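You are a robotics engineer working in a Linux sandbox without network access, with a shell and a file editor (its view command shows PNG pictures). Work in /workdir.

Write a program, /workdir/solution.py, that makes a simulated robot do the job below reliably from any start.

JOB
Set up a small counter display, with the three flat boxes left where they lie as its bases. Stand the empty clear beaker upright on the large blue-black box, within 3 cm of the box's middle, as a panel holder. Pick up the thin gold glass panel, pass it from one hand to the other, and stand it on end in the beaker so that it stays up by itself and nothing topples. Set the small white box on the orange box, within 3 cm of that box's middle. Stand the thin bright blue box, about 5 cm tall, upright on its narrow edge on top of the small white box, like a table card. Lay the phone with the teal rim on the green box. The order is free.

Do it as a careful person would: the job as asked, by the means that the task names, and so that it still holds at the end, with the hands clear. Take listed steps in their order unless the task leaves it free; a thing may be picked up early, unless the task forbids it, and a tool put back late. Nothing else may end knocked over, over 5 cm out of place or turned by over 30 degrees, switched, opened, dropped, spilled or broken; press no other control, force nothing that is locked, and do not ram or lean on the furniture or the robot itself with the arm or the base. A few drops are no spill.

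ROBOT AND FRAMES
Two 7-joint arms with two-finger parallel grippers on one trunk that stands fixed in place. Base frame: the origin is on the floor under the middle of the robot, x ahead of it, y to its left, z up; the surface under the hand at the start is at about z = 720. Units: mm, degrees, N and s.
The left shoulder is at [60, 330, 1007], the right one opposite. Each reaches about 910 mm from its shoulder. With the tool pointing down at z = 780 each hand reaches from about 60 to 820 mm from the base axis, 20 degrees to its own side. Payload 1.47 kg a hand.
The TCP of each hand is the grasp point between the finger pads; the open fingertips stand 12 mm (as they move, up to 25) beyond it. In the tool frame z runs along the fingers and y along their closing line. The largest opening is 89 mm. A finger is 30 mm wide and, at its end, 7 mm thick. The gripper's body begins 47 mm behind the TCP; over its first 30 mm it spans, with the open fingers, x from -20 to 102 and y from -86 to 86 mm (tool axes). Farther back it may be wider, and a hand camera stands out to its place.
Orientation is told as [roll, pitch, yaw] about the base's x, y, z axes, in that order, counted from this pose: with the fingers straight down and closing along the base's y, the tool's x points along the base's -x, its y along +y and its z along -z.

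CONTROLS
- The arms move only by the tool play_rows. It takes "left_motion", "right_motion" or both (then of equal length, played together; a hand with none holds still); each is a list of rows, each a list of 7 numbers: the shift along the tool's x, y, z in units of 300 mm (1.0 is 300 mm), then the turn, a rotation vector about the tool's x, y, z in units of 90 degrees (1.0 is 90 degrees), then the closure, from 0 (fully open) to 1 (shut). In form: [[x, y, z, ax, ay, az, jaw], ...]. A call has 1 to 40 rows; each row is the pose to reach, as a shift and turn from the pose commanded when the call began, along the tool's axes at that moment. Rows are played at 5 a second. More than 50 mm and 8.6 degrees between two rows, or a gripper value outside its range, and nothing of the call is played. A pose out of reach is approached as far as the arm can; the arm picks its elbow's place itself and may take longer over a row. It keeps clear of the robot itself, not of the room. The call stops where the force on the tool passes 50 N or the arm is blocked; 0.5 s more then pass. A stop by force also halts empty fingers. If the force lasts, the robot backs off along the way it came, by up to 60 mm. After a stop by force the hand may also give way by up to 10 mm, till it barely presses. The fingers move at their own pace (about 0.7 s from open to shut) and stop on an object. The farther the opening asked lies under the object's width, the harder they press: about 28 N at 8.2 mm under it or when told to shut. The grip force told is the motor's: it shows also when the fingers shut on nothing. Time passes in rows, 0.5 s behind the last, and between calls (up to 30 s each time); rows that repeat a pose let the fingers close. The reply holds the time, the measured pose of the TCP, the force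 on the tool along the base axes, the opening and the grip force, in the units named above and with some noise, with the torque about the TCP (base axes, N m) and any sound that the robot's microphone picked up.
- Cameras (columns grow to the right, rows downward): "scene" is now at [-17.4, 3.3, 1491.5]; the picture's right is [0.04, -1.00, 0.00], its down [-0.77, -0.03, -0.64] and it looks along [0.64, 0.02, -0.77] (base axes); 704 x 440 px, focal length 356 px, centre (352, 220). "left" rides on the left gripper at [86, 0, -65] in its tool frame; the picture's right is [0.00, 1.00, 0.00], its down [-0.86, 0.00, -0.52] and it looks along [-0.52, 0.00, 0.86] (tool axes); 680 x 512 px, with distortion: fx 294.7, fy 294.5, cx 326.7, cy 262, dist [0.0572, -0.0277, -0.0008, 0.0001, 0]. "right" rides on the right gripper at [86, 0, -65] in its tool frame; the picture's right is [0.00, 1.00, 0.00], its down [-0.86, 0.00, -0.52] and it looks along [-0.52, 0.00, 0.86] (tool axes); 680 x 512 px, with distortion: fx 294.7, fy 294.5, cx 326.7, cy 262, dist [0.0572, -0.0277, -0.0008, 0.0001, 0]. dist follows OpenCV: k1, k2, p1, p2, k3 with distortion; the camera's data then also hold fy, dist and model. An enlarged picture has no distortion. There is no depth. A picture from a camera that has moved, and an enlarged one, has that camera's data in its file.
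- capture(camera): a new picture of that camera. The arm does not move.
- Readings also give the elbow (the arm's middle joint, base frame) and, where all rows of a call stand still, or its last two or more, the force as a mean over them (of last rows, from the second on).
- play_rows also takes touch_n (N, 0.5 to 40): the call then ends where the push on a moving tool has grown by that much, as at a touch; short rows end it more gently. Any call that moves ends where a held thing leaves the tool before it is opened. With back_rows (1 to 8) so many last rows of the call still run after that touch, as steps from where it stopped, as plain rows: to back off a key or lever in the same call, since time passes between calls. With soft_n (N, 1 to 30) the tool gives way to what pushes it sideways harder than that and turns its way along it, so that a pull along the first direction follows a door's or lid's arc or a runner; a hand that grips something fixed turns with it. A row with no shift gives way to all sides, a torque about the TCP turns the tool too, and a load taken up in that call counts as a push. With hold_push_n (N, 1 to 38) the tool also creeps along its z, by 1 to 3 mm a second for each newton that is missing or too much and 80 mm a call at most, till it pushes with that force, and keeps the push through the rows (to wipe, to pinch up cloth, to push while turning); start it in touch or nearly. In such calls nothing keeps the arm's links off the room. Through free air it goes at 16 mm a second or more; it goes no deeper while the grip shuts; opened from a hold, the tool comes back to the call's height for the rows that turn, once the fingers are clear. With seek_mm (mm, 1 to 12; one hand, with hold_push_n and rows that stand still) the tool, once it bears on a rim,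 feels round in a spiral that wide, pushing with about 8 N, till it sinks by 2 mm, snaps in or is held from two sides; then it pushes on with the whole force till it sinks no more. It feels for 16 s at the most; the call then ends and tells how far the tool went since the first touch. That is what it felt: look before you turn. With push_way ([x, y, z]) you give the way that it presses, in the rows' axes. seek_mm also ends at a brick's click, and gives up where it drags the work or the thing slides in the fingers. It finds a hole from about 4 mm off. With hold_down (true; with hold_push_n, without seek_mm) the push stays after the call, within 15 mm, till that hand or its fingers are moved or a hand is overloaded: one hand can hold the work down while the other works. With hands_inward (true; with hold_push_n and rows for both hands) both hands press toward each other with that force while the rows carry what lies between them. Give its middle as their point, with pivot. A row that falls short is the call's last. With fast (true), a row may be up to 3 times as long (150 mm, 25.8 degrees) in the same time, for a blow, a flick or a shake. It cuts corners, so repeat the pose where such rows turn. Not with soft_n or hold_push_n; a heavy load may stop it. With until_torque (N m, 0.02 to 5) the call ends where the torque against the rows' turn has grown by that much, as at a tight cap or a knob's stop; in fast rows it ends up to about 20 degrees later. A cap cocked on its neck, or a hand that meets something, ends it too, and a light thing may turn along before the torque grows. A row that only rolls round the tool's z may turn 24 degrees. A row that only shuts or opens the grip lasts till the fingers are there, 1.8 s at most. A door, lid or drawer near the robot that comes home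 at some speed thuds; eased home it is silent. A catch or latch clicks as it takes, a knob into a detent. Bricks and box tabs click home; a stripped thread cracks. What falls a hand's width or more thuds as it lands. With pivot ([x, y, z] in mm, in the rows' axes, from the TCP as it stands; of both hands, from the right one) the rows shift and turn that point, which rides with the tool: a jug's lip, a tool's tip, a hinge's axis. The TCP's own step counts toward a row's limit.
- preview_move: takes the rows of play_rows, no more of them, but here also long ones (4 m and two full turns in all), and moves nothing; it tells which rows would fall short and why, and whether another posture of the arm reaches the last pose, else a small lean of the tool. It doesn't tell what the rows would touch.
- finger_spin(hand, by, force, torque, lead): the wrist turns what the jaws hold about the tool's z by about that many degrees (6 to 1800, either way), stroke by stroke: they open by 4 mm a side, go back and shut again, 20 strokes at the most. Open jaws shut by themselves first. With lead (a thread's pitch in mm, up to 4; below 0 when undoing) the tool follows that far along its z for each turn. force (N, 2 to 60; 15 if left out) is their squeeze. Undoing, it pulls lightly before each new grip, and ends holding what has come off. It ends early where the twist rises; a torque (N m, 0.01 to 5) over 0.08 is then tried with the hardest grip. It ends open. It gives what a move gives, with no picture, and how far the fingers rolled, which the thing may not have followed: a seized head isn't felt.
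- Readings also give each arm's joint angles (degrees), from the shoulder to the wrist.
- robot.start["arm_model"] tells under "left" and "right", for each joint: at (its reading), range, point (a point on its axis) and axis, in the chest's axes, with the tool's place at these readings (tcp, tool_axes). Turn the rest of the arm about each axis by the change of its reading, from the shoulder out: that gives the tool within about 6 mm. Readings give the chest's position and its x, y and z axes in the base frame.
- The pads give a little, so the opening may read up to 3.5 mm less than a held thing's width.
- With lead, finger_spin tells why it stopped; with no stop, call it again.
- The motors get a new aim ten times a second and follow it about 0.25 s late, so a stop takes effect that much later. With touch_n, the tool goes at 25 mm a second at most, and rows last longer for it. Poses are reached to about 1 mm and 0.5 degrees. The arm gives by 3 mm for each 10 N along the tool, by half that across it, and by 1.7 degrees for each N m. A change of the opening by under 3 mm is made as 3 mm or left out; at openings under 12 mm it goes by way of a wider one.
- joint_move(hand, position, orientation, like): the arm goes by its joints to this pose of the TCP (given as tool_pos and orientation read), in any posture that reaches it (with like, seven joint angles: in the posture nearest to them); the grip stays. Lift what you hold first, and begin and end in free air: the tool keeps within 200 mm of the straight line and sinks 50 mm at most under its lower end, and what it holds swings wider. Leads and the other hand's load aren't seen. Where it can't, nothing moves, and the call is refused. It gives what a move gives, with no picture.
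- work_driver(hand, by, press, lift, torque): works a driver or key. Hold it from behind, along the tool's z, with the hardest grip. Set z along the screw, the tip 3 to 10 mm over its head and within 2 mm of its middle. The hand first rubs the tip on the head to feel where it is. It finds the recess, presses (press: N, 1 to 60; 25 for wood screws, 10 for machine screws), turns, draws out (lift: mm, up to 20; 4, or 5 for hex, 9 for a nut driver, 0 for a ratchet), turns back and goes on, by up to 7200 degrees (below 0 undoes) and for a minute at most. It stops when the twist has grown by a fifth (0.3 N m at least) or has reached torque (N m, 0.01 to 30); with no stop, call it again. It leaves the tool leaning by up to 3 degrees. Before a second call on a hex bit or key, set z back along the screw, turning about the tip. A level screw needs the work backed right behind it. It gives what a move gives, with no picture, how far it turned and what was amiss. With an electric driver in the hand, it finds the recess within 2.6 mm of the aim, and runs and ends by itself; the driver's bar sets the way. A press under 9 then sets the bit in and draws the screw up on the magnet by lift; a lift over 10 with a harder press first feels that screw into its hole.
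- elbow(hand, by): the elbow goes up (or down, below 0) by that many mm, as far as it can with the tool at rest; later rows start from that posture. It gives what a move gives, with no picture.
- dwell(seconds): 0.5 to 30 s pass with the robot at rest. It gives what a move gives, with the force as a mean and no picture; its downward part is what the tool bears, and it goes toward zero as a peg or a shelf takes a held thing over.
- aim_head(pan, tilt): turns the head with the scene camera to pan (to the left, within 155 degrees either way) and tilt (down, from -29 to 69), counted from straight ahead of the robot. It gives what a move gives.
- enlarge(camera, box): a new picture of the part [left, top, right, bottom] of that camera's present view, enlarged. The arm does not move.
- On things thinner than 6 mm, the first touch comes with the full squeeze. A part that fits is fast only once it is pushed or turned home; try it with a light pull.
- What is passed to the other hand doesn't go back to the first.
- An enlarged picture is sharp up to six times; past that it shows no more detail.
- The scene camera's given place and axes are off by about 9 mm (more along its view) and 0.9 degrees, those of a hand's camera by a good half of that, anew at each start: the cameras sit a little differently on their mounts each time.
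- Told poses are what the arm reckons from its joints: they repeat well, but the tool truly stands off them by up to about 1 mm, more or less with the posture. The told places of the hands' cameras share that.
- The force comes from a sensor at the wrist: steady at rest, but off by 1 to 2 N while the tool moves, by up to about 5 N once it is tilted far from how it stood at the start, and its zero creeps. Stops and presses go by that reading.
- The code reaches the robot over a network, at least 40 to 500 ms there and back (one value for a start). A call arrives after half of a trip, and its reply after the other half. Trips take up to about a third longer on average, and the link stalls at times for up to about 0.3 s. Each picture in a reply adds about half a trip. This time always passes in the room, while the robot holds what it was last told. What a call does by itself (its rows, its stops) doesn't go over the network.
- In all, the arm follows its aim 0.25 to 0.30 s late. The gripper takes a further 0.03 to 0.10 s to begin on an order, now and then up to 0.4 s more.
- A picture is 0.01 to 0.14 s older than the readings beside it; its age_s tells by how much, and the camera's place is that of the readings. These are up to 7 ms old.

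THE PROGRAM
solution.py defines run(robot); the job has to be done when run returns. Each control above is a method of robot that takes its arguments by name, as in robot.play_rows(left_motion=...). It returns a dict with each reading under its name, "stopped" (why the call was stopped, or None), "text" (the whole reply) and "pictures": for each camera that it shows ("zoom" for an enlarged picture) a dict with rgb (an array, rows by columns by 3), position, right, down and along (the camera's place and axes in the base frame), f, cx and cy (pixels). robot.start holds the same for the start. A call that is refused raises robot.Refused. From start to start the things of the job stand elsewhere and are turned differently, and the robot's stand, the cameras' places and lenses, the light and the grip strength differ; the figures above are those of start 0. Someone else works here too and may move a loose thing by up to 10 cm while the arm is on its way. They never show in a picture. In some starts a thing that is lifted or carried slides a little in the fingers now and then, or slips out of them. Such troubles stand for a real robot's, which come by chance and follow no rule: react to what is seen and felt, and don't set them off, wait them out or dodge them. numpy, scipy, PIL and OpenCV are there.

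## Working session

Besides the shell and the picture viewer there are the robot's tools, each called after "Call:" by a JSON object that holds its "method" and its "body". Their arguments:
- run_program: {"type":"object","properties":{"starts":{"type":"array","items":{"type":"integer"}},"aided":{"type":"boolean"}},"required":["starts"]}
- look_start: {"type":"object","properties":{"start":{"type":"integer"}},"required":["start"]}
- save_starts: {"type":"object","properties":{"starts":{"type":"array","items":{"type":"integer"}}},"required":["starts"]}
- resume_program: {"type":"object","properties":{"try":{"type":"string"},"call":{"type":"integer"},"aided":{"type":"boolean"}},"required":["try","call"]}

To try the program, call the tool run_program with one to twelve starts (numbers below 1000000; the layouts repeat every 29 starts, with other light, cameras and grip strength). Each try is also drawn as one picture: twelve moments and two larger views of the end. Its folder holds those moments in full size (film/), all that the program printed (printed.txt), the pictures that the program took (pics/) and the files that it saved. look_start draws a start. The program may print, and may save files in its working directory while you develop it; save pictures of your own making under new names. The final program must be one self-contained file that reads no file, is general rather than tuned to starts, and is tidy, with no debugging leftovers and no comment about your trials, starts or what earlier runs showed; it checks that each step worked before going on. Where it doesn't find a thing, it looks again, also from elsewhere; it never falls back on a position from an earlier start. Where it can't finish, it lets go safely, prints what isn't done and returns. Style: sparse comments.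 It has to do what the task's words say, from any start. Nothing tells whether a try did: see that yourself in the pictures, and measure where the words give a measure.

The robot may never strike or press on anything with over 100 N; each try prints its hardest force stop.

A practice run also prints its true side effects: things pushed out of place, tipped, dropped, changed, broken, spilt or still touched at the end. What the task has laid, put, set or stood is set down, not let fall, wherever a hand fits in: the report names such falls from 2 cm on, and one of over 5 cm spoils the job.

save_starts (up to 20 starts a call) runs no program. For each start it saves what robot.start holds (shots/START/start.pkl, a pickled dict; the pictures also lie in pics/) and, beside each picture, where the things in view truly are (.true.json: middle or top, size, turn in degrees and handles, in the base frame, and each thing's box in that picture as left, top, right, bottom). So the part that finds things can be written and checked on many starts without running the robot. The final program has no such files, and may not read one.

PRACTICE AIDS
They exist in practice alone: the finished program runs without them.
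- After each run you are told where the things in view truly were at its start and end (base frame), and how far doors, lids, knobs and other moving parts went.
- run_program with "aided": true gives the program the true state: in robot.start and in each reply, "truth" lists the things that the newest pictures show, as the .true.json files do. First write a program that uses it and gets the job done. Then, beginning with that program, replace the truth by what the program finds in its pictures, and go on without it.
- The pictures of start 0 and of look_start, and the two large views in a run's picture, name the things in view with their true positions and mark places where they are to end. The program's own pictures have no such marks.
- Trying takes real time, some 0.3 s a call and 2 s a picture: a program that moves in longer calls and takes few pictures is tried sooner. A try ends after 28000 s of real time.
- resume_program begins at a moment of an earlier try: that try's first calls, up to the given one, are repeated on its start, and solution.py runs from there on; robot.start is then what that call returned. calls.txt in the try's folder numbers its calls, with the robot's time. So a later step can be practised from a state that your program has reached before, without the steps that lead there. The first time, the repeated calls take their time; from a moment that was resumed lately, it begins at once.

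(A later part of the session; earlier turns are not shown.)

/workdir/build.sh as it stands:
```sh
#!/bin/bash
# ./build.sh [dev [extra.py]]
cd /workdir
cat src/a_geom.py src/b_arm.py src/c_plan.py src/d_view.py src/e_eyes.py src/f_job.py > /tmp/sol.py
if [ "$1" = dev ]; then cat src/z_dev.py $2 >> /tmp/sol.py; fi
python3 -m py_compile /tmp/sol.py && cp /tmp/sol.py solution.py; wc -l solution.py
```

```bash
cd /workdir; cat src/b_arm.py; cat t_seek.py; cat fake.py | head -70; cat mkinject.py; cat extra.py | head -50
```

```text
# ---------------------------------------------------------------- arms

def tip_length(gap):
    """How far the fingertips stand beyond the TCP; the linkage carries them forward as it shuts."""
    return np.sqrt(55.0 ** 2 - (gap / 2 - 9) ** 2) - 30.0


def finger_points(gap):
    tip, y = tip_length(gap), gap / 2
    one = np.vstack([block((-15, 15), (y, y + 7), (tip - 14, tip), 10),
                     block((-15, 15), (y, y + 14), (tip - 50, tip - 18), 16)])
    return np.vstack([one, one * [1, -1, 1]])


def link_points(gap):
    return np.array([[x, y, z] for x in (-15, 15) for y, z in
                     zip(np.linspace(gap / 2 + 20, 53 + 0.38 * gap, 4), np.linspace(-34, -62, 4))])


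def body_points(gap):
    wrist = [[48 * np.cos(a), 48 * np.sin(a), z] for a in np.arange(10) * np.pi / 5 for z in (-130, -170, -210)]
    return np.vstack([link_points(gap), link_points(gap) * [1, -1, 1], wrist,
                      block((-26, 26), (-50, 50), (-100, -47), 20),
                      block((-55, -35), (-15, 15), (-120, -72), 30),
                      block((70, 104), (-15, 15), (-85, -47), 20)])


UNDERSIDE = 66 * unit(np.array([(x, y, -1.0) for x, y in product((-1.2, 0, 1.2), repeat=2)]))


class Arm:
    UPPER, FORE, OFFSET, TOOL = 297.7, 351.2, 76.0, 247.0
    SPAN, ROLL = 634.0, 162.0

    def __init__(self, robot, readings, side):
        self.robot, self.readings, self.side = robot, readings, side
        self.sign = 1 if side == "left" else -1
        self.shoulder = np.add(readings["chest position"], readings["arm_model"][side]["point"][0])
        self.opening = OPEN
        self.load = self.in_hand = None

    def read(self, name):
        return self.readings[f"{self.side}_{name}"]

    @property
    def pose(self):
        T = shift(*self.read("tool_pos"))
        T[:3, :3] = Rotation.from_euler("xyz", self.read("orientation"), degrees=True).as_matrix()
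        return T @ DOWN

    @property
    def gap(self):
        return self.read("finger_gap")

    def holds(self):
        return self.gap > self.opening + 1.5 and self.read("gripper_force") > 5

    def solids(self):
        """The hand as convex parts, for masking it in pictures."""
        finger = finger_points(self.gap)
        finger = finger[finger[:, 1] > 0]
        link = np.vstack([link_points(self.gap), block((-15, 15), (self.gap / 2, 45), (-48, -62))])
        parts = [part * [1, side, 1] for part in (finger, link) for side in (1, -1)]
        return [apply(self.pose, part) for part in (*parts, block((-26, 26), (-50, 50), (-250, -47)))]

    def wrist(self, position, z):
        """Shoulder-to-wrist span, direction of the wrist offset and wrist bend, with the elbow up."""
        back = self.shoulder - position + self.TOOL * z
        inward = unit(across(back, z))
        span = norm(back - self.OFFSET * inward)
        for _ in range(3):
            line = self.OFFSET * inward - back
            length = np.clip(norm(line), 100, self.UPPER + self.FORE - 1)
            line = unit(line)
            slope = np.arccos((length ** 2 + self.FORE ** 2 - self.UPPER ** 2) / (2 * length * self.FORE))
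            slope = (slope + np.radians(12.7))[..., None]
            fore = line * np.cos(slope) - unit(across(UP, line)) * np.sin(slope)
            inward = -unit(across(fore, z))
        bend = np.degrees(np.arctan2(norm(np.cross(fore, z)), dot(fore, z)))
        return span, inward, np.where(dot(inward, back) < 0, -bend, bend)

    def posture(self, T):
        span, inward, bend = self.wrist(T[..., :3, 3], T[..., :3, 2])
        roll = self.sign * np.degrees(np.arctan2(-dot(inward, T[..., :3, 1]), -dot(inward, T[..., :3, 0])))
        return span, roll, bend

    def strain(self, T):
        """Cost of holding these poses; infinite where the arm cannot."""
        span, roll, bend = self.posture(T)
        from_trunk = norm((T[..., :3, 3] - self.TOOL * T[..., :3, 2])[..., :2])
        cost = np.maximum(span - 610, 0) / 12 + np.maximum(abs(roll) - 135, 0) / 15
        cost += np.maximum(40 - bend, 0) / 10 + np.maximum(300 - from_trunk, 0) / 10
        possible = (span < self.SPAN) & (span > 230) & (abs(roll) < self.ROLL) & (bend > 20) & (from_trunk > 250)
        return np.where(possible, cost, np.inf)

    def outline(self, poses, gap):
        """Points on the hand, the wrist and the forearm at these poses."""
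        position, z = poses[:, :3, 3], poses[:, :3, 2]
        centre = position - self.TOOL * z
        wrist = centre + self.OFFSET * self.wrist(position, z)[1]
        fore = unit(self.shoulder + [0, 0, 120] - wrist)
        joints = np.stack([centre] + [wrist + d * fore for d in (0, 50, 100, 150, 200)], 1)
        links = (joints[:, :, None] + UNDERSIDE).reshape(len(poses), -1, 3)
        return np.concatenate([apply(poses, body_points(gap)), links], 1)

    def pulled_in(self, positions, z):
        for _ in range(40):
            excess = self.wrist(positions, z)[0] - self.SPAN + 0.5
            if excess.max() < 0.4:
                break
            positions = positions + np.maximum(excess, 0)[..., None] * unit(across(self.shoulder - positions, UP))
        return positions

    def route(self, goal, height, bow):
        """Three legs of poses: up to the height, across in a bow and down to the goal, the wrist rolling the way it can."""
        start = self.pose
        first, last = self.posture(start)[1], self.posture(goal)[1]
        first += 360 * np.round((self.read("joint angles")[6] - first) / 360)
        a, b = start[:3, 3], goal[:3, 3]
        high_a, high_b = (np.array([p[0], p[1], max(p[2], height)]) for p in (a, b))
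        legs = []
        for p, q, t0, t1 in ((a, high_a, 0, 0), (high_a, high_b, 0, 1), (high_b, b, 1, 1)):
            count = norm(q - p) * (1 + abs(bow)) / 20 + (t1 - t0) * (abs(last - first) + apart(start, goal)[1]) / 15
            s = np.linspace(0, 1, int(np.ceil(count)) + 1)[:, None]
            t = t0 + s * (t1 - t0)
            z = unit(start[:3, 2] * (1 - t) + goal[:3, 2] * t - 3 * abs(bow) * np.sin(np.pi * t) * UP)
            positions = self.pulled_in(p + s * (q - p) + bow * np.sin(np.pi * s) * np.cross(UP, q - p), z)
            roll, x = np.radians(-self.sign * (first + t * (last - first))), -self.wrist(positions, z)[1]
            legs.append(frame(positions, z, x * np.cos(roll) + np.cross(z, x) * np.sin(roll)))
        return legs

    def note(self, reply):
        self.readings.update(reply)
        if self.load:
            self.load.pose = self.pose @ self.in_hand

    def call(self, poses, **options):
        base, rows = inverse(self.pose), []
        for T in poses:
            step = base @ T
            rotvec = Rotation.from_matrix(step[:3, :3]).as_rotvec(degrees=True)
            rows.append([*(step[:3, 3] / 300).tolist(), *(rotvec / 90).tolist(), float(1 - self.opening / OPEN)])
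        self.note(self.robot.play_rows(**{f"{self.side}_motion": rows}, **options))
        if self.load and not self.holds():
            raise Trouble(f"the {self.load.name} slipped out of the {self.side} hand")
        return self.readings["stopped"]

    def follow(self, path, pace=1.0, **options):
        """Plays the path with eased ends. Returns why it was stopped, or None."""
        path = [self.pose] + list(path)
        steps = [max(d / 44, a / 7.5, 1e-6) / pace for d, a in (apart(A, B) for A, B in zip(path, path[1:]))]
        marks = np.concatenate([[0], np.cumsum(steps)])
        rows = np.arange(int(np.ceil(marks[-1])) + (0 if options else 2))
        speed = np.minimum(np.minimum(rows, rows[::-1]) + 1, 1 if options else 3)
        poses = []
        for mark in np.cumsum(speed) / speed.sum() * marks[-1]:
            k = min(np.searchsorted(marks, mark) - 1, len(steps) - 1)
            poses.append(blend(path[k], path[k + 1], (mark - marks[k]) / steps[k]))
        count = next((k for k, T in enumerate(poses[:40]) if apart(self.pose, T)[1] > 168), min(len(poses), 40))
        stopped = self.call(poses[:count], **options)
        distance, angle = apart(self.pose, poses[count - 1])
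        if stopped or distance > (12 if poses[count:] else 5.5) or angle > 4:
            return stopped or "it fell short"
        return self.follow(poses[count - 1:], pace, **options) if poses[count:] else None

    def move(self, path, pace=1.0):
        stopped = self.follow(path, pace)
        if stopped:
            raise Trouble(f"the {self.side} arm stopped: {stopped}")

    def feel(self, path, step, force=4.0):
        """Moves along the path in short rows; tells whether something was touched."""
        stopped = self.follow(path, step / 44, touch_n=force)
        if stopped and "as much as was asked" not in stopped:
            raise Trouble(f"the {self.side} arm stopped: {stopped}")
        return bool(stopped)

    def rise(self, by, pace=0.6):
        z = self.pose[:3, 2]
        goal = shift(*self.pulled_in(self.pose[:3, 3] + by * UP, z) - self.pose[:3, 3]) @ self.pose
        self.move([goal], pace)

    def set_opening(self, opening, rows=1):
        """Drives the fingers to an opening, over several rows for a gentle pace."""
        stages = np.linspace(self.gap, min(opening, OPEN), rows + 1)[1:]
        self.opening = stages[-1]
        motion = [[0.0] * 6 + [float(np.clip(1 - gap / OPEN, 0, 1))] for gap in [*stages, stages[-1]]]
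        self.note(self.robot.play_rows(**{f"{self.side}_motion": motion}))

    def raise_elbow(self):
        position, z = self.pose[:3, 3], self.pose[:3, 2]
        line = unit(position - self.TOOL * z + self.OFFSET * self.wrist(position, z)[1] - self.shoulder)
        if unit(across(self.read("elbow") - self.shoulder, line)) @ unit(across(UP, line)) < np.cos(np.radians(30)):
            self.note(self.robot.elbow(hand=self.side, by=200))

    def twist(self):
        """How far the shoulder's joints are wound against each other; in the end it runs the first into its limit."""
        return abs(self.read("joint angles")[0] + self.sign * heading(self.pose[:3, 3] - self.shoulder))

    def unwind(self):
        if self.twist() < 20:
            return
        joints = self.read("joint angles")
        like = [-self.sign * heading(self.pose[:3, 3] - self.shoulder), 0, 0, joints[3], 0, joints[5], self.posture(self.pose)[1]]
        try:
            self.note(self.robot.joint_move(hand=self.side, position=self.read("tool_pos"),
                                            orientation=self.read("orientation"), like=[float(a) for a in like]))
        except self.robot.Refused:
            self.raise_elbow()


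from rr import *
import re
def tilt(t): return round(float(np.degrees(np.arccos(abs(t.pose[2,2])))))
for r in sorted(glob.glob('runs/01[5-8]_*'))[int(sys.argv[1])::2]:
    txt=open(r+'/dbg.txt').read()
    if '< seek' not in txt: continue
    run=r[5:]; n=len(after_drop(run)[3]); done=set()
    for w in range(min(n,4)):
        J,views,T,g=after_drop(run,w)
        if len(views)<6: continue
        for name in GOALS:
            t=J.things.get(name) or Thing(name,np.eye(4))
            if t in J.loads() or (name,tuple(T[name]['centre'])) in done: continue
            if norm(t.centre-T[name]['centre'])>12:
                done.add((name,tuple(T[name]['centre']))); t0=time.time(); ok=J.eyes.seek(name,views); t=J.things.get(name,t)
                print(run,w,name,ok,'err',(t.centre-T[name]['centre']).round(),'tilt',tilt(t),T[name]['tilt'],T[name]['centre'],f'{time.time()-t0:.0f}s',flush=True)
"""Kinematic dry run with true poses: python3 fake.py [-v] starts..."""
import pickle,json,glob,sys,time,builtins
import numpy as np
src=''.join(open(f'src/{f}.py').read() for f in ('a_geom','b_arm','c_plan','d_view','e_eyes','f_job'))
exec(src)
TRUE = {"screen box": "dark box", "back cover box": "orange box", "battery box": "green box", "wipes box": "white box",
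        "blue flux box": "blue box", "teal phone": "phone", "gold glass back": "panel", "clear water beaker": "beaker"}
class Fake:
    class Refused(Exception): pass
    def __init__(s,n):
        s.start=pickle.load(open(f'shots/{n}/start.pkl','rb')); s.d={}
        for f in glob.glob(f'shots/{n}/pics/*.true.json'):
            for t in json.load(open(f))['things']: s.d[t['name']]=t
        s.st=dict(s.start); s.arms={h:Arm(None,s.st,h) for h in ('left','right')}
    def aim_head(s,**k): return {}
    elbow=joint_move=aim_head
    def play_rows(s,left_motion=None,right_motion=None,touch_n=None,hold_push_n=None):
        h='left' if left_motion else 'right'; rows=left_motion or right_motion; a=s.arms[h]; T0=a.pose; prev=T0
        assert len(rows)<=40
        s.st['stopped']=None; load=s.job.arms[h].load
        for r in rows:
            T=T0@shift(*np.array(r[:3])*300)@turn(*np.array(r[3:6])*90); d,an=apart(prev,T); assert d<=50 and an<=8.6,(d,an); prev=T
            sp,roll,bend=a.posture(T)
            if sp>640 or abs(roll)>172 or bend<12: OUT.append("!" + "srb"[0 if sp>640 else 1 if abs(roll)>172 else 2]) if not (OUT and OUT[-1][:1]=="!") else None
            if touch_n and load and s.floor is not None and T[2,3]<s.floor: s.st['stopped']='as much as was asked'; break
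        if touch_n==3: s.st['stopped']='as much as was asked'; T=shift(z=5)@T
        if hold_push_n: OUT.append(f'| drag {h[0]} {T0[:2,3].round()}>{T[:2,3].round()}')
        s.st[h+'_tool_pos']=T[:3,3].round(1).tolist(); s.st[h+'_orientation']=Rotation.from_matrix((T@DOWN)[:3,:3]).as_euler('xyz',degrees=True).round(1).tolist()
        s.st[h+'_joint angles']=[-a.sign*heading(T[:3,3]-a.shoulder)]+[0]*5+[round(float(roll))]; s.st[h+'_finger_gap']=round(min(88.7,(1-r[6])*88.7+9),1); s.st[h+'_gripper_force']=20
        s.st['t']+=len(rows)*.2+.6
        return dict(s.st)
class Blank:
    def shows_wood(s,*a): return False
    def shows_print(s,t,end): return end>0
def take_stock(E,views):
    for k,t in E.robot.d.items():
        if k in TRUE:
            name=TRUE[k]; p=shift(*t['centre'])@turn(z=t['yaw']-(90 if name=='panel' else 0)); p[2,3]=816 if name=='panel' else 720+SIZES[name][2]/2
            E.things[name]=Thing(name,p)
    c=E.things['panel'].centre; E.things['stand']=Thing('stand',shift(c[0],c[1],767.5),(74,74,95))
    E.clutter[cells(np.array([c[0] + 110, 0]))[0]:, cells(np.array([0, c[1] + 440]))[1]:] = 880
    E.bare=(MAP_X>c[0]-400)&(MAP_X<c[0])
    E.edge=c[0]-380; E.bare=(MAP_X>c[0]-384)&(MAP_X<c[0]+110)
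    E.robot.change(E.things)
    return []
Eyes.take_stock=take_stock; Eyes.look=lambda *a:Blank(); Eyes.close_up=lambda *a:None; Eyes.carve=Eyes.refit=lambda *a:None; Eyes.track=lambda *a:True
def wrap(name,before):
    inner=getattr(Job,name)
    def outer(s,*a): before(s,*a); return inner(s,*a)
    setattr(Job,name,outer)
def floor(s,z): s.robot.floor=z
wrap('lower',lambda s,arm,goal:floor(s,goal[2,3]))
wrap('way_in',lambda s,arm,seat:floor(s,(seat@inverse(arm.in_hand))[2,3]))
wrap('let_go',lambda s,arm,pose:OUT.append(f"-> {pose[:3,3].round().astype(int).tolist()}"*bool(abs(pose[2,3]-720-Thing(arm.load.name,pose).height/2)<1)))
wrap('set_down',lambda s,arm:OUT.append('LAY'*(arm.load.name=='panel')))
wrap('pick_up',lambda s,t,arm,g:OUT.append(f"| {t.name[:5]} {arm.side[0]} {s.costs[t.name]:.1f} ({g.cost:.1f})"))
_plan=Job.plan
def plan(s,t):
    r=_plan(s,t); s.costs[t.name]=r[0]
    if r[0]>EASY and t is s.things[t.name]: OUT.append(f"[{t.name[:5]} {r[0]:.0f}]")
    return r
Job.plan=plan
def dry(n,change=lambda things:None):
    global OUT
    t=time.time(); OUT=[]; f=Fake(n); f.floor=None; f.change=change; f.job=Job(f); f.job.costs={}; f.job.run(); print(n,*OUT,f"t {f.st['t']:.0f} cpu {time.time()-t:.0f}",flush=True)
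if __name__=='__main__':
    cv2.setNumThreads(1)
    for n in map(int,sys.argv[1:]): dry(n)
import pickle,sys
S=eval(sys.argv[1])
keys={tuple(round(v) for v in pickle.load(open(f'shots/{n}/start.pkl','rb'))['left_tool_pos']):s for n,s in S.items()}
open('extra.py','w').write('SCEN='+repr(keys)+'''
def dev_run(job):
    here=np.array(job.readings["left_tool_pos"])
    scen=[s for k,s in SCEN.items() if norm(here-k)<3]
    print("scenario",scen)
    if scen:
        name,passed,mode,value,height=scen[0]; inner=Job.travel; state=[]
        def travel(self,arm,goal):
            if arm.load and arm.load.name==name and (name!="panel" or self.passed==passed) and not state:
                state.append(1)
                if mode=="route":
                    space=self.space(); legs=min((self.lowest_route(arm,goal,b,space) for b in BOWS),key=lambda l:self.hazard(arm,l[1],space))
                    path=np.vstack(legs)[1:]; k=max(int(len(path)*value),1)
                    arm.move(path[:k]); print("DROP",show(arm.load)); arm.opening=OPEN; arm.move(path[k:k+5] if len(path)>k else path[-1:])
                elif mode=="offset":
                    inner(self,arm,shift(*value,height)@goal); print("DROP",show(arm.load)); arm.set_opening(OPEN)
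                elif mode=="axis":
                    P=goal@arm.in_hand; d=P[:3,:3]@np.array([*value,0.0])
                    if d[0]*d[0]>d[1]*d[1] and d[0]<0 or d[1]*d[1]>=d[0]*d[0] and d[1]<0: d=-d
                    inner(self,arm,shift(*d+[0,0,height])@goal); print("DROP",show(arm.load)); arm.set_opening(OPEN)
                else:
                    sp=self.spots_on_table(arm.load); p=sp.poses[np.argmin(sp.costs)][:3,3]
                    Ts=[shift(p[0],p[1],TABLE+height)@turn(z=a)@turn(*s*value*arm.pose[:3,0])@shift(*-arm.load.centre)@arm.pose for a in range(-90,91,30) for s in (1,-1)]
                    Ts=np.array(Ts); T=Ts[np.argmin(arm.strain(Ts)+self.space().hand_cost(arm,Ts,OPEN)-arm.posture(Ts)[2]/50)]
                    inner(self,arm,T); print("DROP",show(arm.load)); arm.set_opening(OPEN)
                arm.opening=0.0; arm.readings[arm.side+"_gripper_force"]=0
                raise Trouble("injected drop")
            return inner(self,arm,goal)
        Job.travel=travel
    job.run()
''')
SCEN={(356, 163, 1154): ('panel', True, 'bare', 0, 130), (403, 228, 1094): ('panel', False, 'route', 0.6, 0), (386, 255, 1113): ('panel', True, 'route', 0.3, 0), (386, 256, 1131): ('panel', False, 'route', 0.25, 0), (412, 211, 1086): ('panel', False, 'route', 0.05, 0), (330, 210, 1152): ('panel', True, 'route', 0.5, 0), (428, 178, 1081): ('panel', False, 'route', 0.15, 0), (402, 229, 1051): ('panel', True, 'route', 0.75, 0), (352, 171, 1094): ('panel', False, 'route', 0.85, 0), (377, 269, 1080): ('panel', True, 'route', 0.95, 0), (369, 132, 1126): ('panel', False, 'route', 0.5, 0), (405, 223, 1049): ('panel', True, 'route', 0.1, 0)}
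def dev_run(job):
    here=np.array(job.readings["left_tool_pos"])
    scen=[s for k,s in SCEN.items() if norm(here-k)<3]
    print("scenario",scen)
    if scen:
        name,passed,mode,value,height=scen[0]; inner=Job.travel; state=[]
        def travel(self,arm,goal):
            if arm.load and arm.load.name==name and (name!="panel" or self.passed==passed) and not state:
                state.append(1)
                if mode=="route":
                    space=self.space(); legs=min((self.lowest_route(arm,goal,b,space) for b in BOWS),key=lambda l:self.hazard(arm,l[1],space))
                    path=np.vstack(legs)[1:]; k=max(int(len(path)*value),1)
                    arm.move(path[:k]); print("DROP",show(arm.load)); arm.opening=OPEN; arm.move(path[k:k+5] if len(path)>k else path[-1:])
                elif mode=="offset":
                    inner(self,arm,shift(*value,height)@goal); print("DROP",show(arm.load)); arm.set_opening(OPEN)
                elif mode=="axis":
                    P=goal@arm.in_hand; d=P[:3,:3]@np.array([*value,0.0])
                    if d[0]*d[0]>d[1]*d[1] and d[0]<0 or d[1]*d[1]>=d[0]*d[0] and d[1]<0: d=-d
                    inner(self,arm,shift(*d+[0,0,height])@goal); print("DROP",show(arm.load)); arm.set_opening(OPEN)
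                else:
                    sp=self.spots_on_table(arm.load); p=sp.poses[np.argmin(sp.costs)][:3,3]
                    Ts=[shift(p[0],p[1],TABLE+height)@turn(z=a)@turn(*s*value*arm.pose[:3,0])@shift(*-arm.load.centre)@arm.pose for a in range(-90,91,30) for s in (1,-1)]
                    Ts=np.array(Ts); T=Ts[np.argmin(arm.strain(Ts)+self.space().hand_cost(arm,Ts,OPEN)-arm.posture(Ts)[2]/50)]
                    inner(self,arm,T); print("DROP",show(arm.load)); arm.set_opening(OPEN)
                arm.opening=0.0; arm.readings[arm.side+"_gripper_force"]=0
                raise Trouble("injected drop")
            return inner(self,arm,goal)
        Job.travel=travel
    job.run()
```

```bash
cd /workdir; cp solution.py final_022.py; ./build.sh dev; ls runs/023_start213/pics/*.json | head -3; cat runs/023_start213/pics/141_right.json; cat brief.sh; cat show.py; cat rr.py
```

```text
1578 solution.py
runs/023_start213/pics/000_left.json
runs/023_start213/pics/000_right.json
runs/023_start213/pics/000_scene.json
{"position": [699.9, -202.0, 1071.7], "right": [-0.0069, -1.0, -0.0036], "down": [-0.981, 0.0061, 0.1938], "along": [-0.1937, 0.0047, -0.981], "f": 294.7, "cx": 326.7, "cy": 262.0, "fy": 294.5, "dist": [0.0572, -0.0277, -0.0008, 0.0001, 0], "model": "radial", "age_s": 0.016}#!/bin/bash
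# brief.sh 015
for r in runs/$1_*; do echo "== $r lower: $(grep 'above goal' $r/dbg.txt | awk '{print $NF}' | tr '\n' ' ') grip $(grep -m1 -o 'gap 7[0-9.]* grip [1-9][0-9.]*' $r/dbg.txt | awk '{print $NF}')"; grep -E "Setback|Not |SOUND|Traceback|< seek|< review \['|< take_stock \['|< sweep \['" $r/dbg.txt | cut -c1-170; done
import pickle,sys,cv2
from mosaic import mosaic
log=pickle.load(open(sys.argv[1]+'/log.pkl','rb'))
if len(sys.argv)==2: print([(k,e['camera'][0],e['tag']) for k,e in enumerate(log)])
else:
    ims=[]
    for k in sys.argv[2:]:
        e=log[int(k)]; im=cv2.imdecode(e['picture']['rgb'],1)[...,::-1].copy(); cv2.putText(im,f"{k} {e['camera']} {e['tag']}",(5,18),0,.6,(255,0,255),2); ims.append(im)
    mosaic(ims,3 if len(ims)>4 else 2,'v/m.png',0.72 if len(ims)>4 else 1)
"""Replay of the review after a drop."""
from rh import *
def after_drop(run,which=-1):
    log=load('runs/'+run)
    k0=max(k for k,e in enumerate(log) if e['tag'].startswith('survey'))+1
    J=job_at(log,k0); J.eyes.carve(survey_views(J,log)); cl,bare=J.eyes.clutter,J.eyes.bare
    groups=[]
    for k,e in enumerate(log):
        if e['tag'].startswith('review/sweep'):
            if not groups or groups[-1][-1]!=k-1 or len(groups[-1])==10: groups.append([])
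            groups[-1].append(k)
    g=groups[which]; J=job_at(log,g[-1]); J.eyes.clutter,J.eyes.bare=cl,bare
    views=[view(J,log[k]) for k in g]; T={}
    for e in log[:g[-1]+1]: T.update(truth(e))
    return J,views,T,groups
def crops(J,views,c,things=(),span=130,n=5):
    ims=[]
    for v in views:
        px,d=v.project(np.array([c],float)); s=span*v.K[0,0]/d[0]
        im=np.clip(v.rgb,0,255).astype(np.uint8)[...,::-1].copy()
        M=np.array([[120/s,0,120-px[0,0]*120/s],[0,120/s,120-px[0,1]*120/s]]); im=cv2.warpAffine(im,M,(240,240))
        for t in things:
            p=v.project(t.solid())[0]@M[:,:2].T+M[:,2]; cv2.polylines(im,[cv2.convexHull(p.round().astype(np.int32))],True,(0,0,255),1)
        ims.append(im)
    ims+=[np.zeros_like(ims[0])]*(-len(ims)%n)
    return np.vstack([np.hstack(ims[i:i+n]) for i in range(0,len(ims),n)])
```

Call:
{"method": "run_program", "body": {"starts": [213,217,223,224,225,226,227,228], "aided": true}}

```text
start 213: the program ran to its end; ended at 313 s after 147 calls; force stops 0; side effects: none; picture: runs/024_start213/film.png
truly, at the start (base frame, mm): clear water beaker middle [540.0, -250.0, 778.0], turned 90.0 degrees; screen box middle [540.0, -75.0, 737.0], turned 143.0 degrees; gold glass back middle [780.0, -150.0, 816.0], turned 90.0 degrees; wipes box middle [700.0, 115.0, 733.0], turned -94.0 degrees; back cover box middle [486.0, 150.0, 732.0], turned -174.0 degrees; blue flux box middle [713.0, 318.0, 745.0], turned 84.0 degrees; teal phone middle [721.0, -19.0, 724.0], turned 164.0 degrees; battery box middle [570.0, -375.0, 731.0], turned -103.0 degrees
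truly, at the end (base frame, mm): clear water beaker middle [541.0, -76.0, 813.0], turned 53.0 degrees; screen box middle [540.0, -75.0, 737.0], turned 143.0 degrees; gold glass back middle [541.0, -76.0, 857.0], turned -4.0 degrees; wipes box middle [486.0, 149.0, 758.0], turned 97.0 degrees; back cover box middle [486.0, 150.0, 732.0], turned -174.0 degrees; blue flux box middle [485.0, 149.0, 796.0], turned 7.0 degrees; teal phone middle [573.0, -379.0, 746.0], turned 32.0 degrees; battery box middle [570.0, -375.0, 731.0], turned -103.0 degrees; red phone middle [550.0, 500.0, 724.0], turned 90.0 degrees
truly, parts that move: new phone battery pull tab turns from -9 (shut) to 180 (open) degrees: -9 at the start, -9 to -9 on the way, -9 at the end; ports drawer slides from 0 (shut) to 105 (open) mm: 0 at the start, 0 to 0 on the way, 0 at the end; brackets drawer slides from 0 (shut) to 105 (open) mm: 0 at the start, 0 to 0 on the way, 0 at the end; scrap drawer slides from 0 (shut) to 105 (open) mm: 0 at the start, 0 to 0 on the way, 0 at the end; alcohol pump dish slides from 0 (shut) to 4 (open) mm: -0 at the start, -0 to -0 on the way, -0 at the end; new phone battery lead turns from -10 (shut) to 170 (open) degrees: -0.1 at the start, -0.1 to -0.1 on the way, -0.1 at the end; cameras drawer slides from 0 (shut) to 105 (open) mm: 0 at the start, 0 to 0 on the way, 0 at the end; trays drawer slides from 0 (shut) to 105 (open) mm: 0 at the start, 0 to 0 on the way, 0 at the end

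start 217: the program ran to its end; ended at 320 s after 136 calls; force stops 0; side effects: none; picture: runs/024_start217/film.png
truly, at the start (base frame, mm): clear water beaker middle [490.0, -150.0, 778.0], turned 90.0 degrees; screen box middle [441.0, 135.0, 737.0], turned -65.0 degrees; gold glass back middle [730.0, -50.0, 816.0], turned 90.0 degrees; wipes box middle [690.0, 186.0, 733.0], turned -5.0 degrees; back cover box middle [435.0, 302.0, 732.0], turned -86.0 degrees; blue flux box middle [619.0, 384.0, 745.0], turned -164.0 degrees; teal phone middle [675.0, 54.0, 724.0], turned -98.0 degrees; battery box middle [462.0, -293.0, 731.0], turned -59.0 degrees
truly, at the end (base frame, mm): clear water beaker middle [444.0, 136.0, 813.0], turned 115.0 degrees; screen box middle [441.0, 135.0, 737.0], turned -65.0 degrees; gold glass back middle [445.0, 136.0, 857.0], turned -30.0 degrees; wipes box middle [435.0, 302.0, 758.0], turned 94.0 degrees; back cover box middle [435.0, 302.0, 732.0], turned -86.0 degrees; blue flux box middle [436.0, 302.0, 796.0], turned -87.0 degrees; teal phone middle [463.0, -293.0, 746.0], turned 120.0 degrees; battery box middle [462.0, -293.0, 731.0], turned -59.0 degrees; red phone middle [500.0, 600.0, 724.0], turned 90.0 degrees; charge key middle [666.0, -575.0, 742.0], slid to -0.0 (shut 0.0, open 2.0)
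truly, parts that move: charge key slides from 0 (shut) to 2 (open) mm: -0 at the start, -0 to -0 on the way, -0 at the end; new phone battery pull tab turns from -9 (shut) to 180 (open) degrees: -9 at the start, -9 to -9 on the way, -9 at the end; ports drawer slides from 0 (shut) to 105 (open) mm: 0 at the start, 0 to 0 on the way, 0 at the end; brackets drawer slides from 0 (shut) to 105 (open) mm: 0 at the start, 0 to 0 on the way, 0 at the end; new phone battery lead turns from -10 (shut) to 170 (open) degrees: -0.1 at the start, -0.1 to -0.1 on the way, -0.1 at the end; alcohol pump dish slides from 0 (shut) to 4 (open) mm: -0 at the start, -0 to -0 on the way, -0 at the end; flat phone battery lead turns from -10 (shut) to 170 (open) degrees: -0.1 at the start, -0.1 to -0.1 on the way, -0.1 at the end; old phone battery pull tab turns from -9 (shut) to 180 (open) degrees: -9 at the start, -9 to -9 on the way, -9 at the end

start 223: the program ran to its end; ended at 329 s after 166 calls; force stops 0; side effects: mended phone was dropped, not set down; picture: runs/024_start223/film.png
truly, at the start (base frame, mm): clear water beaker middle [540.0, -150.0, 778.0], turned 90.0 degrees; screen box middle [533.0, 21.0, 737.0], turned 119.0 degrees; gold glass back middle [780.0, -50.0, 816.0], turned 90.0 degrees; wipes box middle [602.0, 165.0, 733.0], turned -33.0 degrees; back cover box middle [469.0, 250.0, 732.0], turned -91.0 degrees; blue flux box middle [627.0, 334.0, 745.0], turned 64.0 degrees; teal phone middle [784.0, 219.0, 724.0], turned -167.0 degrees; battery box middle [501.0, -287.0, 731.0], turned -24.0 degrees
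truly, at the end (base frame, mm): clear water beaker middle [533.0, 22.0, 813.0], turned 28.0 degrees; screen box middle [533.0, 21.0, 737.0], turned 119.0 degrees; gold glass back middle [532.0, 21.0, 857.0], turned -151.0 degrees; wipes box middle [470.0, 251.0, 758.0], turned -1.0 degrees; back cover box middle [469.0, 250.0, 732.0], turned -91.0 degrees; blue flux box middle [469.0, 251.0, 796.0], turned 89.0 degrees; teal phone middle [506.0, -300.0, 746.0], turned 166.0 degrees; battery box middle [502.0, -288.0, 731.0], turned -24.0 degrees; red phone middle [550.0, 600.0, 724.0], turned 90.0 degrees
truly, parts that move: new phone battery pull tab turns from -9 (shut) to 180 (open) degrees: -9 at the start, -9 to -9 on the way, -9 at the end; ports drawer slides from 0 (shut) to 105 (open) mm: 0 at the start, 0 to 0 on the way, 0 at the end; charge key slides from 0 (shut) to 2 (open) mm: -0 at the start, -0 to -0 on the way, -0 at the end; alcohol pump dish slides from 0 (shut) to 4 (open) mm: -0 at the start, -0 to -0 on the way, -0 at the end; brackets drawer slides from 0 (shut) to 105 (open) mm: 0 at the start, 0 to 0 on the way, 0 at the end; scrap drawer slides from 0 (shut) to 105 (open) mm: 0 at the start, 0 to 0 on the way, 0 at the end; new phone battery lead turns from -10 (shut) to 170 (open) degrees: -0.1 at the start, -0.1 to -0.1 on the way, -0.1 at the end

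start 224: the program ran to its end; ended at 302 s after 137 calls; force stops 0; side effects: none; picture: runs/024_start224/film.png
truly, at the start (base frame, mm): clear water beaker middle [440.0, -150.0, 778.0], turned 90.0 degrees; screen box middle [361.0, 18.0, 737.0], turned -169.0 degrees; gold glass back middle [680.0, -50.0, 816.0], turned 90.0 degrees; wipes box middle [498.0, 249.0, 733.0], turned -67.0 degrees; back cover box middle [348.0, 265.0, 732.0], turned -169.0 degrees; blue flux box middle [533.0, 335.0, 745.0], turned 126.0 degrees; teal phone middle [700.0, 185.0, 724.0], turned -91.0 degrees; battery box middle [455.0, -295.0, 731.0], turned -111.0 degrees
truly, at the end (base frame, mm): clear water beaker middle [362.0, 17.0, 813.0], turned 102.0 degrees; screen box middle [361.0, 18.0, 737.0], turned -169.0 degrees; gold glass back middle [363.0, 17.0, 857.0], turned 13.0 degrees; wipes box middle [348.0, 264.0, 758.0], turned 10.0 degrees; back cover box middle [348.0, 265.0, 732.0], turned -169.0 degrees; blue flux box middle [349.0, 266.0, 796.0], turned 101.0 degrees; teal phone middle [456.0, -296.0, 746.0], turned -111.0 degrees; battery box middle [455.0, -295.0, 731.0], turned -111.0 degrees; red phone middle [450.0, 600.0, 724.0], turned 90.0 degrees; charge key middle [616.0, -575.0, 742.0], slid to -0.0 (shut 0.0, open 2.0); battery charger middle [655.0, -530.0, 732.0], turned -90.0 degrees
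truly, parts that move: charge key slides from 0 (shut) to 2 (open) mm: -0 at the start, -0 to -0 on the way, -0 at the end; new phone battery pull tab turns from -9 (shut) to 180 (open) degrees: -9 at the start, -9 to -9 on the way, -9 at the end; ports drawer slides from 0 (shut) to 105 (open) mm: 0 at the start, 0 to 0 on the way, 0 at the end; brackets drawer slides from 0 (shut) to 105 (open) mm: 0 at the start, 0 to 0 on the way, 0 at the end; new phone battery lead turns from -10 (shut) to 170 (open) degrees: -0.1 at the start, -0.1 to -0.1 on the way, -0.1 at the end; alcohol pump dish slides from 0 (shut) to 4 (open) mm: -0 at the start, -0 to -0 on the way, -0 at the end; flat phone battery lead turns from -10 (shut) to 170 (open) degrees: -0.1 at the start, -0.1 to -0.1 on the way, -0.1 at the end; scrap drawer slides from 0 (shut) to 105 (open) mm: 0 at the start, 0 to 0 on the way, 0 at the end

start 225: the program ran to its end; ended at 273 s after 135 calls; force stops 0; side effects: none; picture: runs/024_start225/film.png
truly, at the start (base frame, mm): clear water beaker middle [490.0, -150.0, 778.0], turned 90.0 degrees; screen box middle [561.0, -21.0, 737.0], turned 105.0 degrees; gold glass back middle [730.0, -50.0, 816.0], turned 90.0 degrees; wipes box middle [729.0, 211.0, 733.0], turned 119.0 degrees; back cover box middle [457.0, 284.0, 732.0], turned -133.0 degrees; blue flux box middle [711.0, 305.0, 745.0], turned 178.0 degrees; teal phone middle [645.0, 249.0, 724.0], turned -1.0 degrees; battery box middle [437.0, -342.0, 731.0], turned -80.0 degrees
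truly, at the end (base frame, mm): clear water beaker middle [564.0, -22.0, 813.0], turned 105.0 degrees; screen box middle [561.0, -21.0, 737.0], turned 105.0 degrees; gold glass back middle [564.0, -22.0, 857.0], turned 133.0 degrees; wipes box middle [456.0, 284.0, 758.0], turned 47.0 degrees; back cover box middle [457.0, 284.0, 732.0], turned -133.0 degrees; blue flux box middle [456.0, 283.0, 796.0], turned 47.0 degrees; teal phone middle [437.0, -344.0, 746.0], turned -110.0 degrees; battery box middle [437.0, -342.0, 731.0], turned -80.0 degrees; red phone middle [500.0, 600.0, 724.0], turned 90.0 degrees; charge key middle [666.0, -575.0, 742.0], slid to -0.0 (shut 0.0, open 2.0)
truly, parts that move: charge key slides from 0 (shut) to 2 (open) mm: -0 at the start, -0 to -0 on the way, -0 at the end; new phone battery pull tab turns from -9 (shut) to 180 (open) degrees: -9 at the start, -9 to -9 on the way, -9 at the end; ports drawer slides from 0 (shut) to 105 (open) mm: 0 at the start, 0 to 0 on the way, 0 at the end; brackets drawer slides from 0 (shut) to 105 (open) mm: 0 at the start, 0 to 0 on the way, 0 at the end; new phone battery lead turns from -10 (shut) to 170 (open) degrees: -0.1 at the start, -0.1 to -0.1 on the way, -0.1 at the end; alcohol pump dish slides from 0 (shut) to 4 (open) mm: -0 at the start, -0 to -0 on the way, -0 at the end; flat phone battery lead turns from -10 (shut) to 170 (open) degrees: -0.1 at the start, -0.1 to -0.1 on the way, -0.1 at the end; scrap drawer slides from 0 (shut) to 105 (open) mm: 0 at the start, 0 to 0 on the way, 0 at the end

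start 226: the program ran to its end; ended at 369 s after 177 calls; force stops 0; side effects: none; picture: runs/024_start226/film.png
truly, at the start (base frame, mm): clear water beaker middle [390.0, -200.0, 778.0], turned 90.0 degrees; screen box middle [331.0, -16.0, 737.0], turned -172.0 degrees; gold glass back middle [630.0, -100.0, 816.0], turned 90.0 degrees; wipes box middle [563.0, 210.0, 733.0], turned 32.0 degrees; back cover box middle [414.0, 280.0, 732.0], turned -177.0 degrees; blue flux box middle [551.0, 339.0, 745.0], turned -71.0 degrees; teal phone middle [680.0, 59.0, 724.0], turned -175.0 degrees; battery box middle [406.0, -394.0, 731.0], turned 153.0 degrees; cotton bud pot middle [630.0, -100.0, 767.0], turned 90.0 degrees; black circuit board middle [600.0, -215.0, 721.0], turned 82.0 degrees; gold phone middle [605.0, -350.0, 723.0], turned -180.0 degrees
truly, at the end (base frame, mm): clear water beaker middle [325.0, -16.0, 813.0], turned 98.0 degrees; screen box middle [331.0, -16.0, 737.0], turned -172.0 degrees; gold glass back middle [326.0, -16.0, 857.0], turned 16.0 degrees; wipes box middle [412.0, 280.0, 758.0], turned 92.0 degrees; back cover box middle [414.0, 280.0, 732.0], turned -177.0 degrees; blue flux box middle [411.0, 281.0, 796.0], turned -178.0 degrees; teal phone middle [404.0, -398.0, 746.0], turned -27.0 degrees; battery box middle [406.0, -394.0, 731.0], turned 153.0 degrees; red phone middle [400.0, 550.0, 724.0], turned 90.0 degrees; charge key middle [566.0, -625.0, 742.0], slid to -0.0 (shut 0.0, open 2.0); battery charger middle [605.0, -580.0, 732.0], turned -90.0 degrees; blue circuit board middle [590.0, 610.0, 721.0], turned 102.0 degrees; gold phone middle [605.0, -350.0, 723.0], turned -180.0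 degrees
truly, parts that move: alcohol pump dish slides from 0 (shut) to 4 (open) mm: -0 at the start, -0 to -0 on the way, -0 at the end; charge key slides from 0 (shut) to 2 (open) mm: -0 at the start, -0 to -0 on the way, -0 at the end; new phone battery pull tab turns from -9 (shut) to 180 (open) degrees: -9 at the start, -9 to -9 on the way, -9 at the end; ports drawer slides from 0 (shut) to 105 (open) mm: 0 at the start, 0 to 0 on the way, 0 at the end; brackets drawer slides from 0 (shut) to 105 (open) mm: 0 at the start, 0 to 0 on the way, 0 at the end; scrap drawer slides from 0 (shut) to 105 (open) mm: 0 at the start, 0 to 0 on the way, 0 at the end; new phone battery lead turns from -10 (shut) to 170 (open) degrees: -0.1 at the start, -0.1 to -0.1 on the way, -0.1 at the end; cameras drawer slides from 0 (shut) to 105 (open) mm: 0 at the start, 0 to 0 on the way, 0 at the end

start 227: the program ran to its end; ended at 321 s after 153 calls; force stops 0; side effects: none; picture: runs/024_start227/film.png
truly, at the start (base frame, mm): clear water beaker middle [490.0, -150.0, 778.0], turned 90.0 degrees; screen box middle [421.0, 67.0, 737.0], turned -38.0 degrees; gold glass back middle [730.0, -50.0, 816.0], turned 90.0 degrees; wipes box middle [602.0, 182.0, 733.0], turned -30.0 degrees; back cover box middle [413.0, 310.0, 732.0], turned 26.0 degrees; blue flux box middle [686.0, 332.0, 745.0], turned -73.0 degrees; teal phone middle [782.0, 185.0, 724.0], turned -19.0 degrees; battery box middle [439.0, -332.0, 731.0], turned -86.0 degrees
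truly, at the end (base frame, mm): clear water beaker middle [421.0, 69.0, 813.0], turned 154.0 degrees; screen box middle [421.0, 67.0, 737.0], turned -38.0 degrees; gold glass back middle [421.0, 69.0, 857.0], turned 164.0 degrees; wipes box middle [412.0, 310.0, 758.0], turned 26.0 degrees; back cover box middle [413.0, 310.0, 732.0], turned 26.0 degrees; blue flux box middle [412.0, 308.0, 796.0], turned -154.0 degrees; teal phone middle [441.0, -335.0, 746.0], turned -102.0 degrees; battery box middle [439.0, -332.0, 731.0], turned -86.0 degrees; red phone middle [500.0, 600.0, 724.0], turned 90.0 degrees; charge key middle [666.0, -575.0, 742.0], slid to -0.0 (shut 0.0, open 2.0)
truly, parts that move: charge key slides from 0 (shut) to 2 (open) mm: -0 at the start, -0 to -0 on the way, -0 at the end; new phone battery pull tab turns from -9 (shut) to 180 (open) degrees: -9 at the start, -9 to -9 on the way, -9 at the end; ports drawer slides from 0 (shut) to 105 (open) mm: 0 at the start, 0 to 0 on the way, 0 at the end; brackets drawer slides from 0 (shut) to 105 (open) mm: 0 at the start, 0 to 0 on the way, 0 at the end; new phone battery lead turns from -10 (shut) to 170 (open) degrees: -0.1 at the start, -0.1 to -0.1 on the way, -0.1 at the end; alcohol pump dish slides from 0 (shut) to 4 (open) mm: -0 at the start, -0 to -0 on the way, -0 at the end; flat phone battery lead turns from -10 (shut) to 170 (open) degrees: -0.1 at the start, -0.1 to -0.1 on the way, -0.1 at the end; scrap drawer slides from 0 (shut) to 105 (open) mm: 0 at the start, 0 to 0 on the way, 0 at the end

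start 228: the program ran to its end; ended at 302 s after 150 calls; force stops 0; side effects: none; picture: runs/024_start228/film.png
truly, at the start (base frame, mm): clear water beaker middle [490.0, -150.0, 778.0], turned 90.0 degrees; screen box middle [441.0, 108.0, 737.0], turned -88.0 degrees; gold glass back middle [730.0, -50.0, 816.0], turned 90.0 degrees; wipes box middle [749.0, 208.0, 733.0], turned 64.0 degrees; back cover box middle [484.0, 275.0, 732.0], turned -56.0 degrees; blue flux box middle [693.0, 363.0, 745.0], turned 115.0 degrees; teal phone middle [624.0, 61.0, 724.0], turned 11.0 degrees; battery box middle [475.0, -258.0, 731.0], turned 80.0 degrees
truly, at the end (base frame, mm): clear water beaker middle [440.0, 106.0, 813.0], turned 1.0 degrees; screen box middle [441.0, 108.0, 737.0], turned -88.0 degrees; gold glass back middle [440.0, 106.0, 857.0], turned 56.0 degrees; wipes box middle [484.0, 276.0, 758.0], turned 124.0 degrees; back cover box middle [484.0, 275.0, 732.0], turned -56.0 degrees; blue flux box middle [485.0, 275.0, 796.0], turned 34.0 degrees; teal phone middle [477.0, -259.0, 746.0], turned 81.0 degrees; battery box middle [475.0, -258.0, 731.0], turned 80.0 degrees; red phone middle [500.0, 600.0, 724.0], turned 90.0 degrees; charge key middle [666.0, -575.0, 742.0], slid to -0.0 (shut 0.0, open 2.0)
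truly, parts that move: charge key slides from 0 (shut) to 2 (open) mm: -0 at the start, -0 to -0 on the way, -0 at the end; new phone battery pull tab turns from -9 (shut) to 180 (open) degrees: -9 at the start, -9 to -9 on the way, -9 at the end; ports drawer slides from 0 (shut) to 105 (open) mm: 0 at the start, 0 to 0 on the way, 0 at the end; brackets drawer slides from 0 (shut) to 105 (open) mm: 0 at the start, 0 to 0 on the way, 0 at the end; new phone battery lead turns from -10 (shut) to 170 (open) degrees: -0.1 at the start, -0.1 to -0.1 on the way, -0.1 at the end; alcohol pump dish slides from 0 (shut) to 4 (open) mm: -0 at the start, -0 to -0 on the way, -0 at the end; flat phone battery lead turns from -10 (shut) to 170 (open) degrees: -0.1 at the start, -0.1 to -0.1 on the way, -0.1 at the end; scrap drawer slides from 0 (shut) to 105 (open) mm: 0 at the start, 0 to 0 on the way, 0 at the end
```

```bash
cd /workdir; ./brief.sh 024; grep -n -A45 "pick_up.*phone" runs/024_start223/dbg.txt | cut -c1-230 | head -90
```

```text
== runs/024_start213 lower: -0.0 -0.1 0.4 0.6  grip 16.3
== runs/024_start217 lower: 1.0 -0.0 -0.0 0.4  grip 26.7
== runs/024_start223 lower: 0.9 0.4 -0.2  grip 21.1
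[130] Setback: the phone slipped out of the left hand
[196]   < sweep ['phone'] 
[196]   < seek True phone [504.7, -296.6, 746.0] yaw -13 tilt 0 ERR [-1.3, 3.4, 0.0] cpu 1.8
== runs/024_start224 lower: -0.5 0.5 -0.3 -0.3  grip 27.5
== runs/024_start225 lower: 0.8 0.1 1.0 0.2  grip 22.6
== runs/024_start226 lower: 0.1 0.5 -0.2 5.3  grip 20.2
[145] Setback: the blue box slipped out of the left hand
[206]   < sweep ['blue box'] 
[206]   < seek True blue box [548.9, 340.1, 745.0] yaw -70 tilt 0 ERR [-1.1, 1.1, 0.0] cpu 4.5
== runs/024_start227 lower: -1.3 0.2 0.5 0.1  grip 27.3
[124] Setback: the white box is no longer between the fingers
== runs/024_start228 lower: -0.3 0.6 1.0 -0.2  grip 27.4
[161] Setback: a finger met something on its way around the white box
55:[103]  > pick_up (call 51 pic 13) phone left own 1.9 lean 30
56-[108]   < travel right [361.1, -500.0, 1050.4] [0.0, 0.2, 90.0] gap 88.7 grip 0.0 F [-0.1, 0.0, -0.4] span 396 J [-16, -27, -11, 128, -5, 78, 66]  
57-[114]   < travel left [784.7, 220.7, 813.0] [-0.1, 29.9, 102.5] gap 88.7 grip 0.1 F [-0.1, 0.7, -0.3] span 622 J [-10, 62, 20, 56, 13, 58, -85]  
58-[114]       truth beaker ([533.0, 21.0, 813.0], 29.0, 0) [755.0, 870.0]
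59-[114]   < track True phone [784.4, 219.6, 724.0] yaw 12 tilt 0 ERR [0.4, 0.6, 0.0] share [0.42, 0.42, 0.43, 0.92] 
60-[117]   < feel False left [784.6, 218.3, 744.2] [-0.1, 30.0, 102.1] gap 88.7 grip 0.1 F [0.0, 0.4, -0.4] span 625 J [-9, 69, 20, 54, 13, 53, -87]  
61-[120]   < feel True left [784.4, 219.7, 738.2] [0.0, 29.9, 102.2] gap 88.7 grip 0.1 F [0.2, 0.4, 0.0] span 626 J [-9, 70, 20, 53, 13, 53, -88] stopped in row 7 (left hand): the force on the tool changed by as much 
62-[124]   < set_opening left 62 gap 71.2 grip 25.9 F [-2.5, 0.9, 2.7] 
63-[125]  > set_down (call 61 pic 15) phone left
64-[130]     !! left [500.6, -285.8, 822.3] [-0.7, 30.4, 79.9] gap 60.9 grip 0.1 F [-0.4, 0.2, -0.3] span 601 J [34, 58, 26, 67, 4, 39, -58] stopped in row 20 (left hand): the held thing left the tool; the comma
65-[130]     !! right [361.0, -499.9, 1050.3] [0.0, 0.3, 90.1] gap 88.7 grip 0.0 F [-0.4, -0.1, -0.5] span 396 J [-16, -27, -10, 128, -5, 78, 65] stopped in row 20 (left hand): the held thing left the tool; the comma
66-[130] Setback: the phone slipped out of the left hand
67-[132]  < set_opening left 81 gap 80.8 grip 0.0 F [-0.4, 0.4, -0.4] 
68-[134]  > review (call 64 pic 15) 
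69-[141]   < travel left [359.7, 499.6, 1049.8] [-0.1, 0.2, -89.9] gap 88.7 grip 0.0 F [0.2, 0.4, -0.3] span 395 J [-28, -26, -1, 128, 0, 78, 61]  
70-[141]       truth phone ([506.0, -300.0, 746.0], 166.0, 0) [742.0, 750.0]
71-[141]   < track True panel [779.9, -48.8, 816.4] yaw -0 tilt 0 ERR [-0.1, 1.2, 0.4] share [0.14, 0.28, 0.15, 0.95] 
72-[141]   < track True blue box [626.8, 335.7, 745.0] yaw 63 tilt 0 ERR [-0.2, 1.7, 0.0] share [0.94, 0.96, 0.93, 0.96] 
73-[141]   < track True white box [601.4, 166.2, 733.0] yaw -33 tilt 0 ERR [-0.6, 1.2, 0.0] share [0.32, 0.63, 0.5, 0.99] 
74-[141]   < track True beaker [532.8, 21.9, 812.5] yaw -61 tilt 0 ERR [-0.2, 0.9, -0.5] share [0.24, 0.45, 0.37, 0.86] 
75-[141]   < track True orange box [469.5, 250.9, 732.5] yaw 89 tilt 0 ERR [0.5, 0.9, 0.5] share [0.25, 0.21, 0.14, 0.99] 
76-[141]   < track True green box [501.7, -285.9, 731.0] yaw -23 tilt 0 ERR [-0.3, 2.1, 0.0] share [0.27, 0.45, 0.6, 0.62] 
77-[141]   > sweep (call 70 pic 19) 
78-[146]    < travel left [519.9, 328.5, 1000.6] [0.1, -0.1, -90.4] gap 88.7 grip 0.0 F [0.1, 0.6, -0.2] span 453 J [-18, -3, 18, 115, 1, 68, 89]  
79-[150]    < travel left [640.4, 200.9, 979.0] [-0.1, 19.7, -179.7] gap 88.7 grip 0.1 F [0.3, 0.6, -0.2] span 477 J [-9, 12, 25, 108, -14, 43, 24]  
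80-[153]    < travel left [560.3, 40.3, 980.8] [-12.1, 0.2, 90.1] gap 88.7 grip 0.0 F [0.2, 0.7, -0.1] span 501 J [-3, 16, 39, 102, -20, 57, -46]  
81-[157]    < travel left [420.0, 130.7, 1009.5] [0.1, -0.1, -0.1] gap 88.7 grip 0.1 F [0.1, 0.6, -0.4] span 418 J [-12, -16, 36, 123, 10, 70, -160]  
82-[167]     elbow left 
83-[168]    < travel left [359.9, 499.9, 1050.2] [0.0, -0.1, -90.2] gap 88.7 grip 0.1 F [-0.1, 0.6, -0.2] span 396 J [-52, -28, 18, 128, 9, 79, 52]  
84-[168]     joint_move left 
85-[172]    < travel right [519.1, -331.0, 1000.2] [0.2, -0.1, 90.1] gap 88.7 grip 0.1 F [-0.2, -0.1, -0.4] span 453 J [-6, -3, 6, 115, 0, 68, 89]  
86-[176]    < travel right [640.2, -199.2, 979.9] [0.3, 20.0, -179.8] gap 88.7 grip 0.0 F [0.1, -0.4, -0.4] span 476 J [2, 11, 13, 108, -11, 42, 21]  
87-[180]    < travel right [560.7, -39.7, 980.7] [12.1, 0.1, -90.1] gap 88.7 grip 0.0 F [0.1, -0.3, -0.6] span 502 J [7, 14, 28, 102, -16, 56, -48]  
88-[185]    < travel right [420.7, -130.2, 1009.4] [0.2, -0.3, -0.4] gap 88.7 grip 0.0 F [0.0, -0.1, -0.5] span 417 J [3, -14, 24, 123, 6, 69, -156]  
89-[194]    < travel right [359.6, -499.7, 1049.8] [-0.2, 0.0, 89.9] gap 88.7 grip 0.1 F [0.1, 0.1, -0.5] span 394 J [-70, -32, 31, 128, 16, 81, 44]  
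90-[194]     joint_move right 
91-[196]   < sweep ['phone'] 
92-[196]   < seek True phone [504.7, -296.6, 746.0] yaw -13 tilt 0 ERR [-1.3, 3.4, 0.0] cpu 1.8
93-[196]  < review [] cpu 4.7
94-[196]  < plan white box cost 5.6 left 
95-[196]  > pick_up (call 95 pic 29) white box left own 0.8 lean 20
96-[202]   < travel left [601.2, 162.8, 817.7] [0.1, 19.8, -122.4] gap 76.8 grip 0.0 F [0.3, 0.4, -0.3] span 476 J [0, 30, 26, 106, -43, 51, 110]  
97-[202]   < track True white box [601.8, 165.1, 733.0] yaw -33 tilt 0 ERR [-0.2, 0.1, 0.0] share [0.82, 0.35, 0.12, 1.0] 
98-[205]   < feel False left [600.1, 163.3, 747.7] [-0.1, 20.2, -122.9] gap 76.8 grip 0.2 F [0.2, 0.3, -0.3] span 474 J [4, 38, 21, 106, -49, 45, 115]  
99-[207]   < set_opening left 33 gap 40.0 grip 24.2 F [0.4, 0.4, 0.1] 
100-[209]  > set_down (call 102 pic 31) white box left
```

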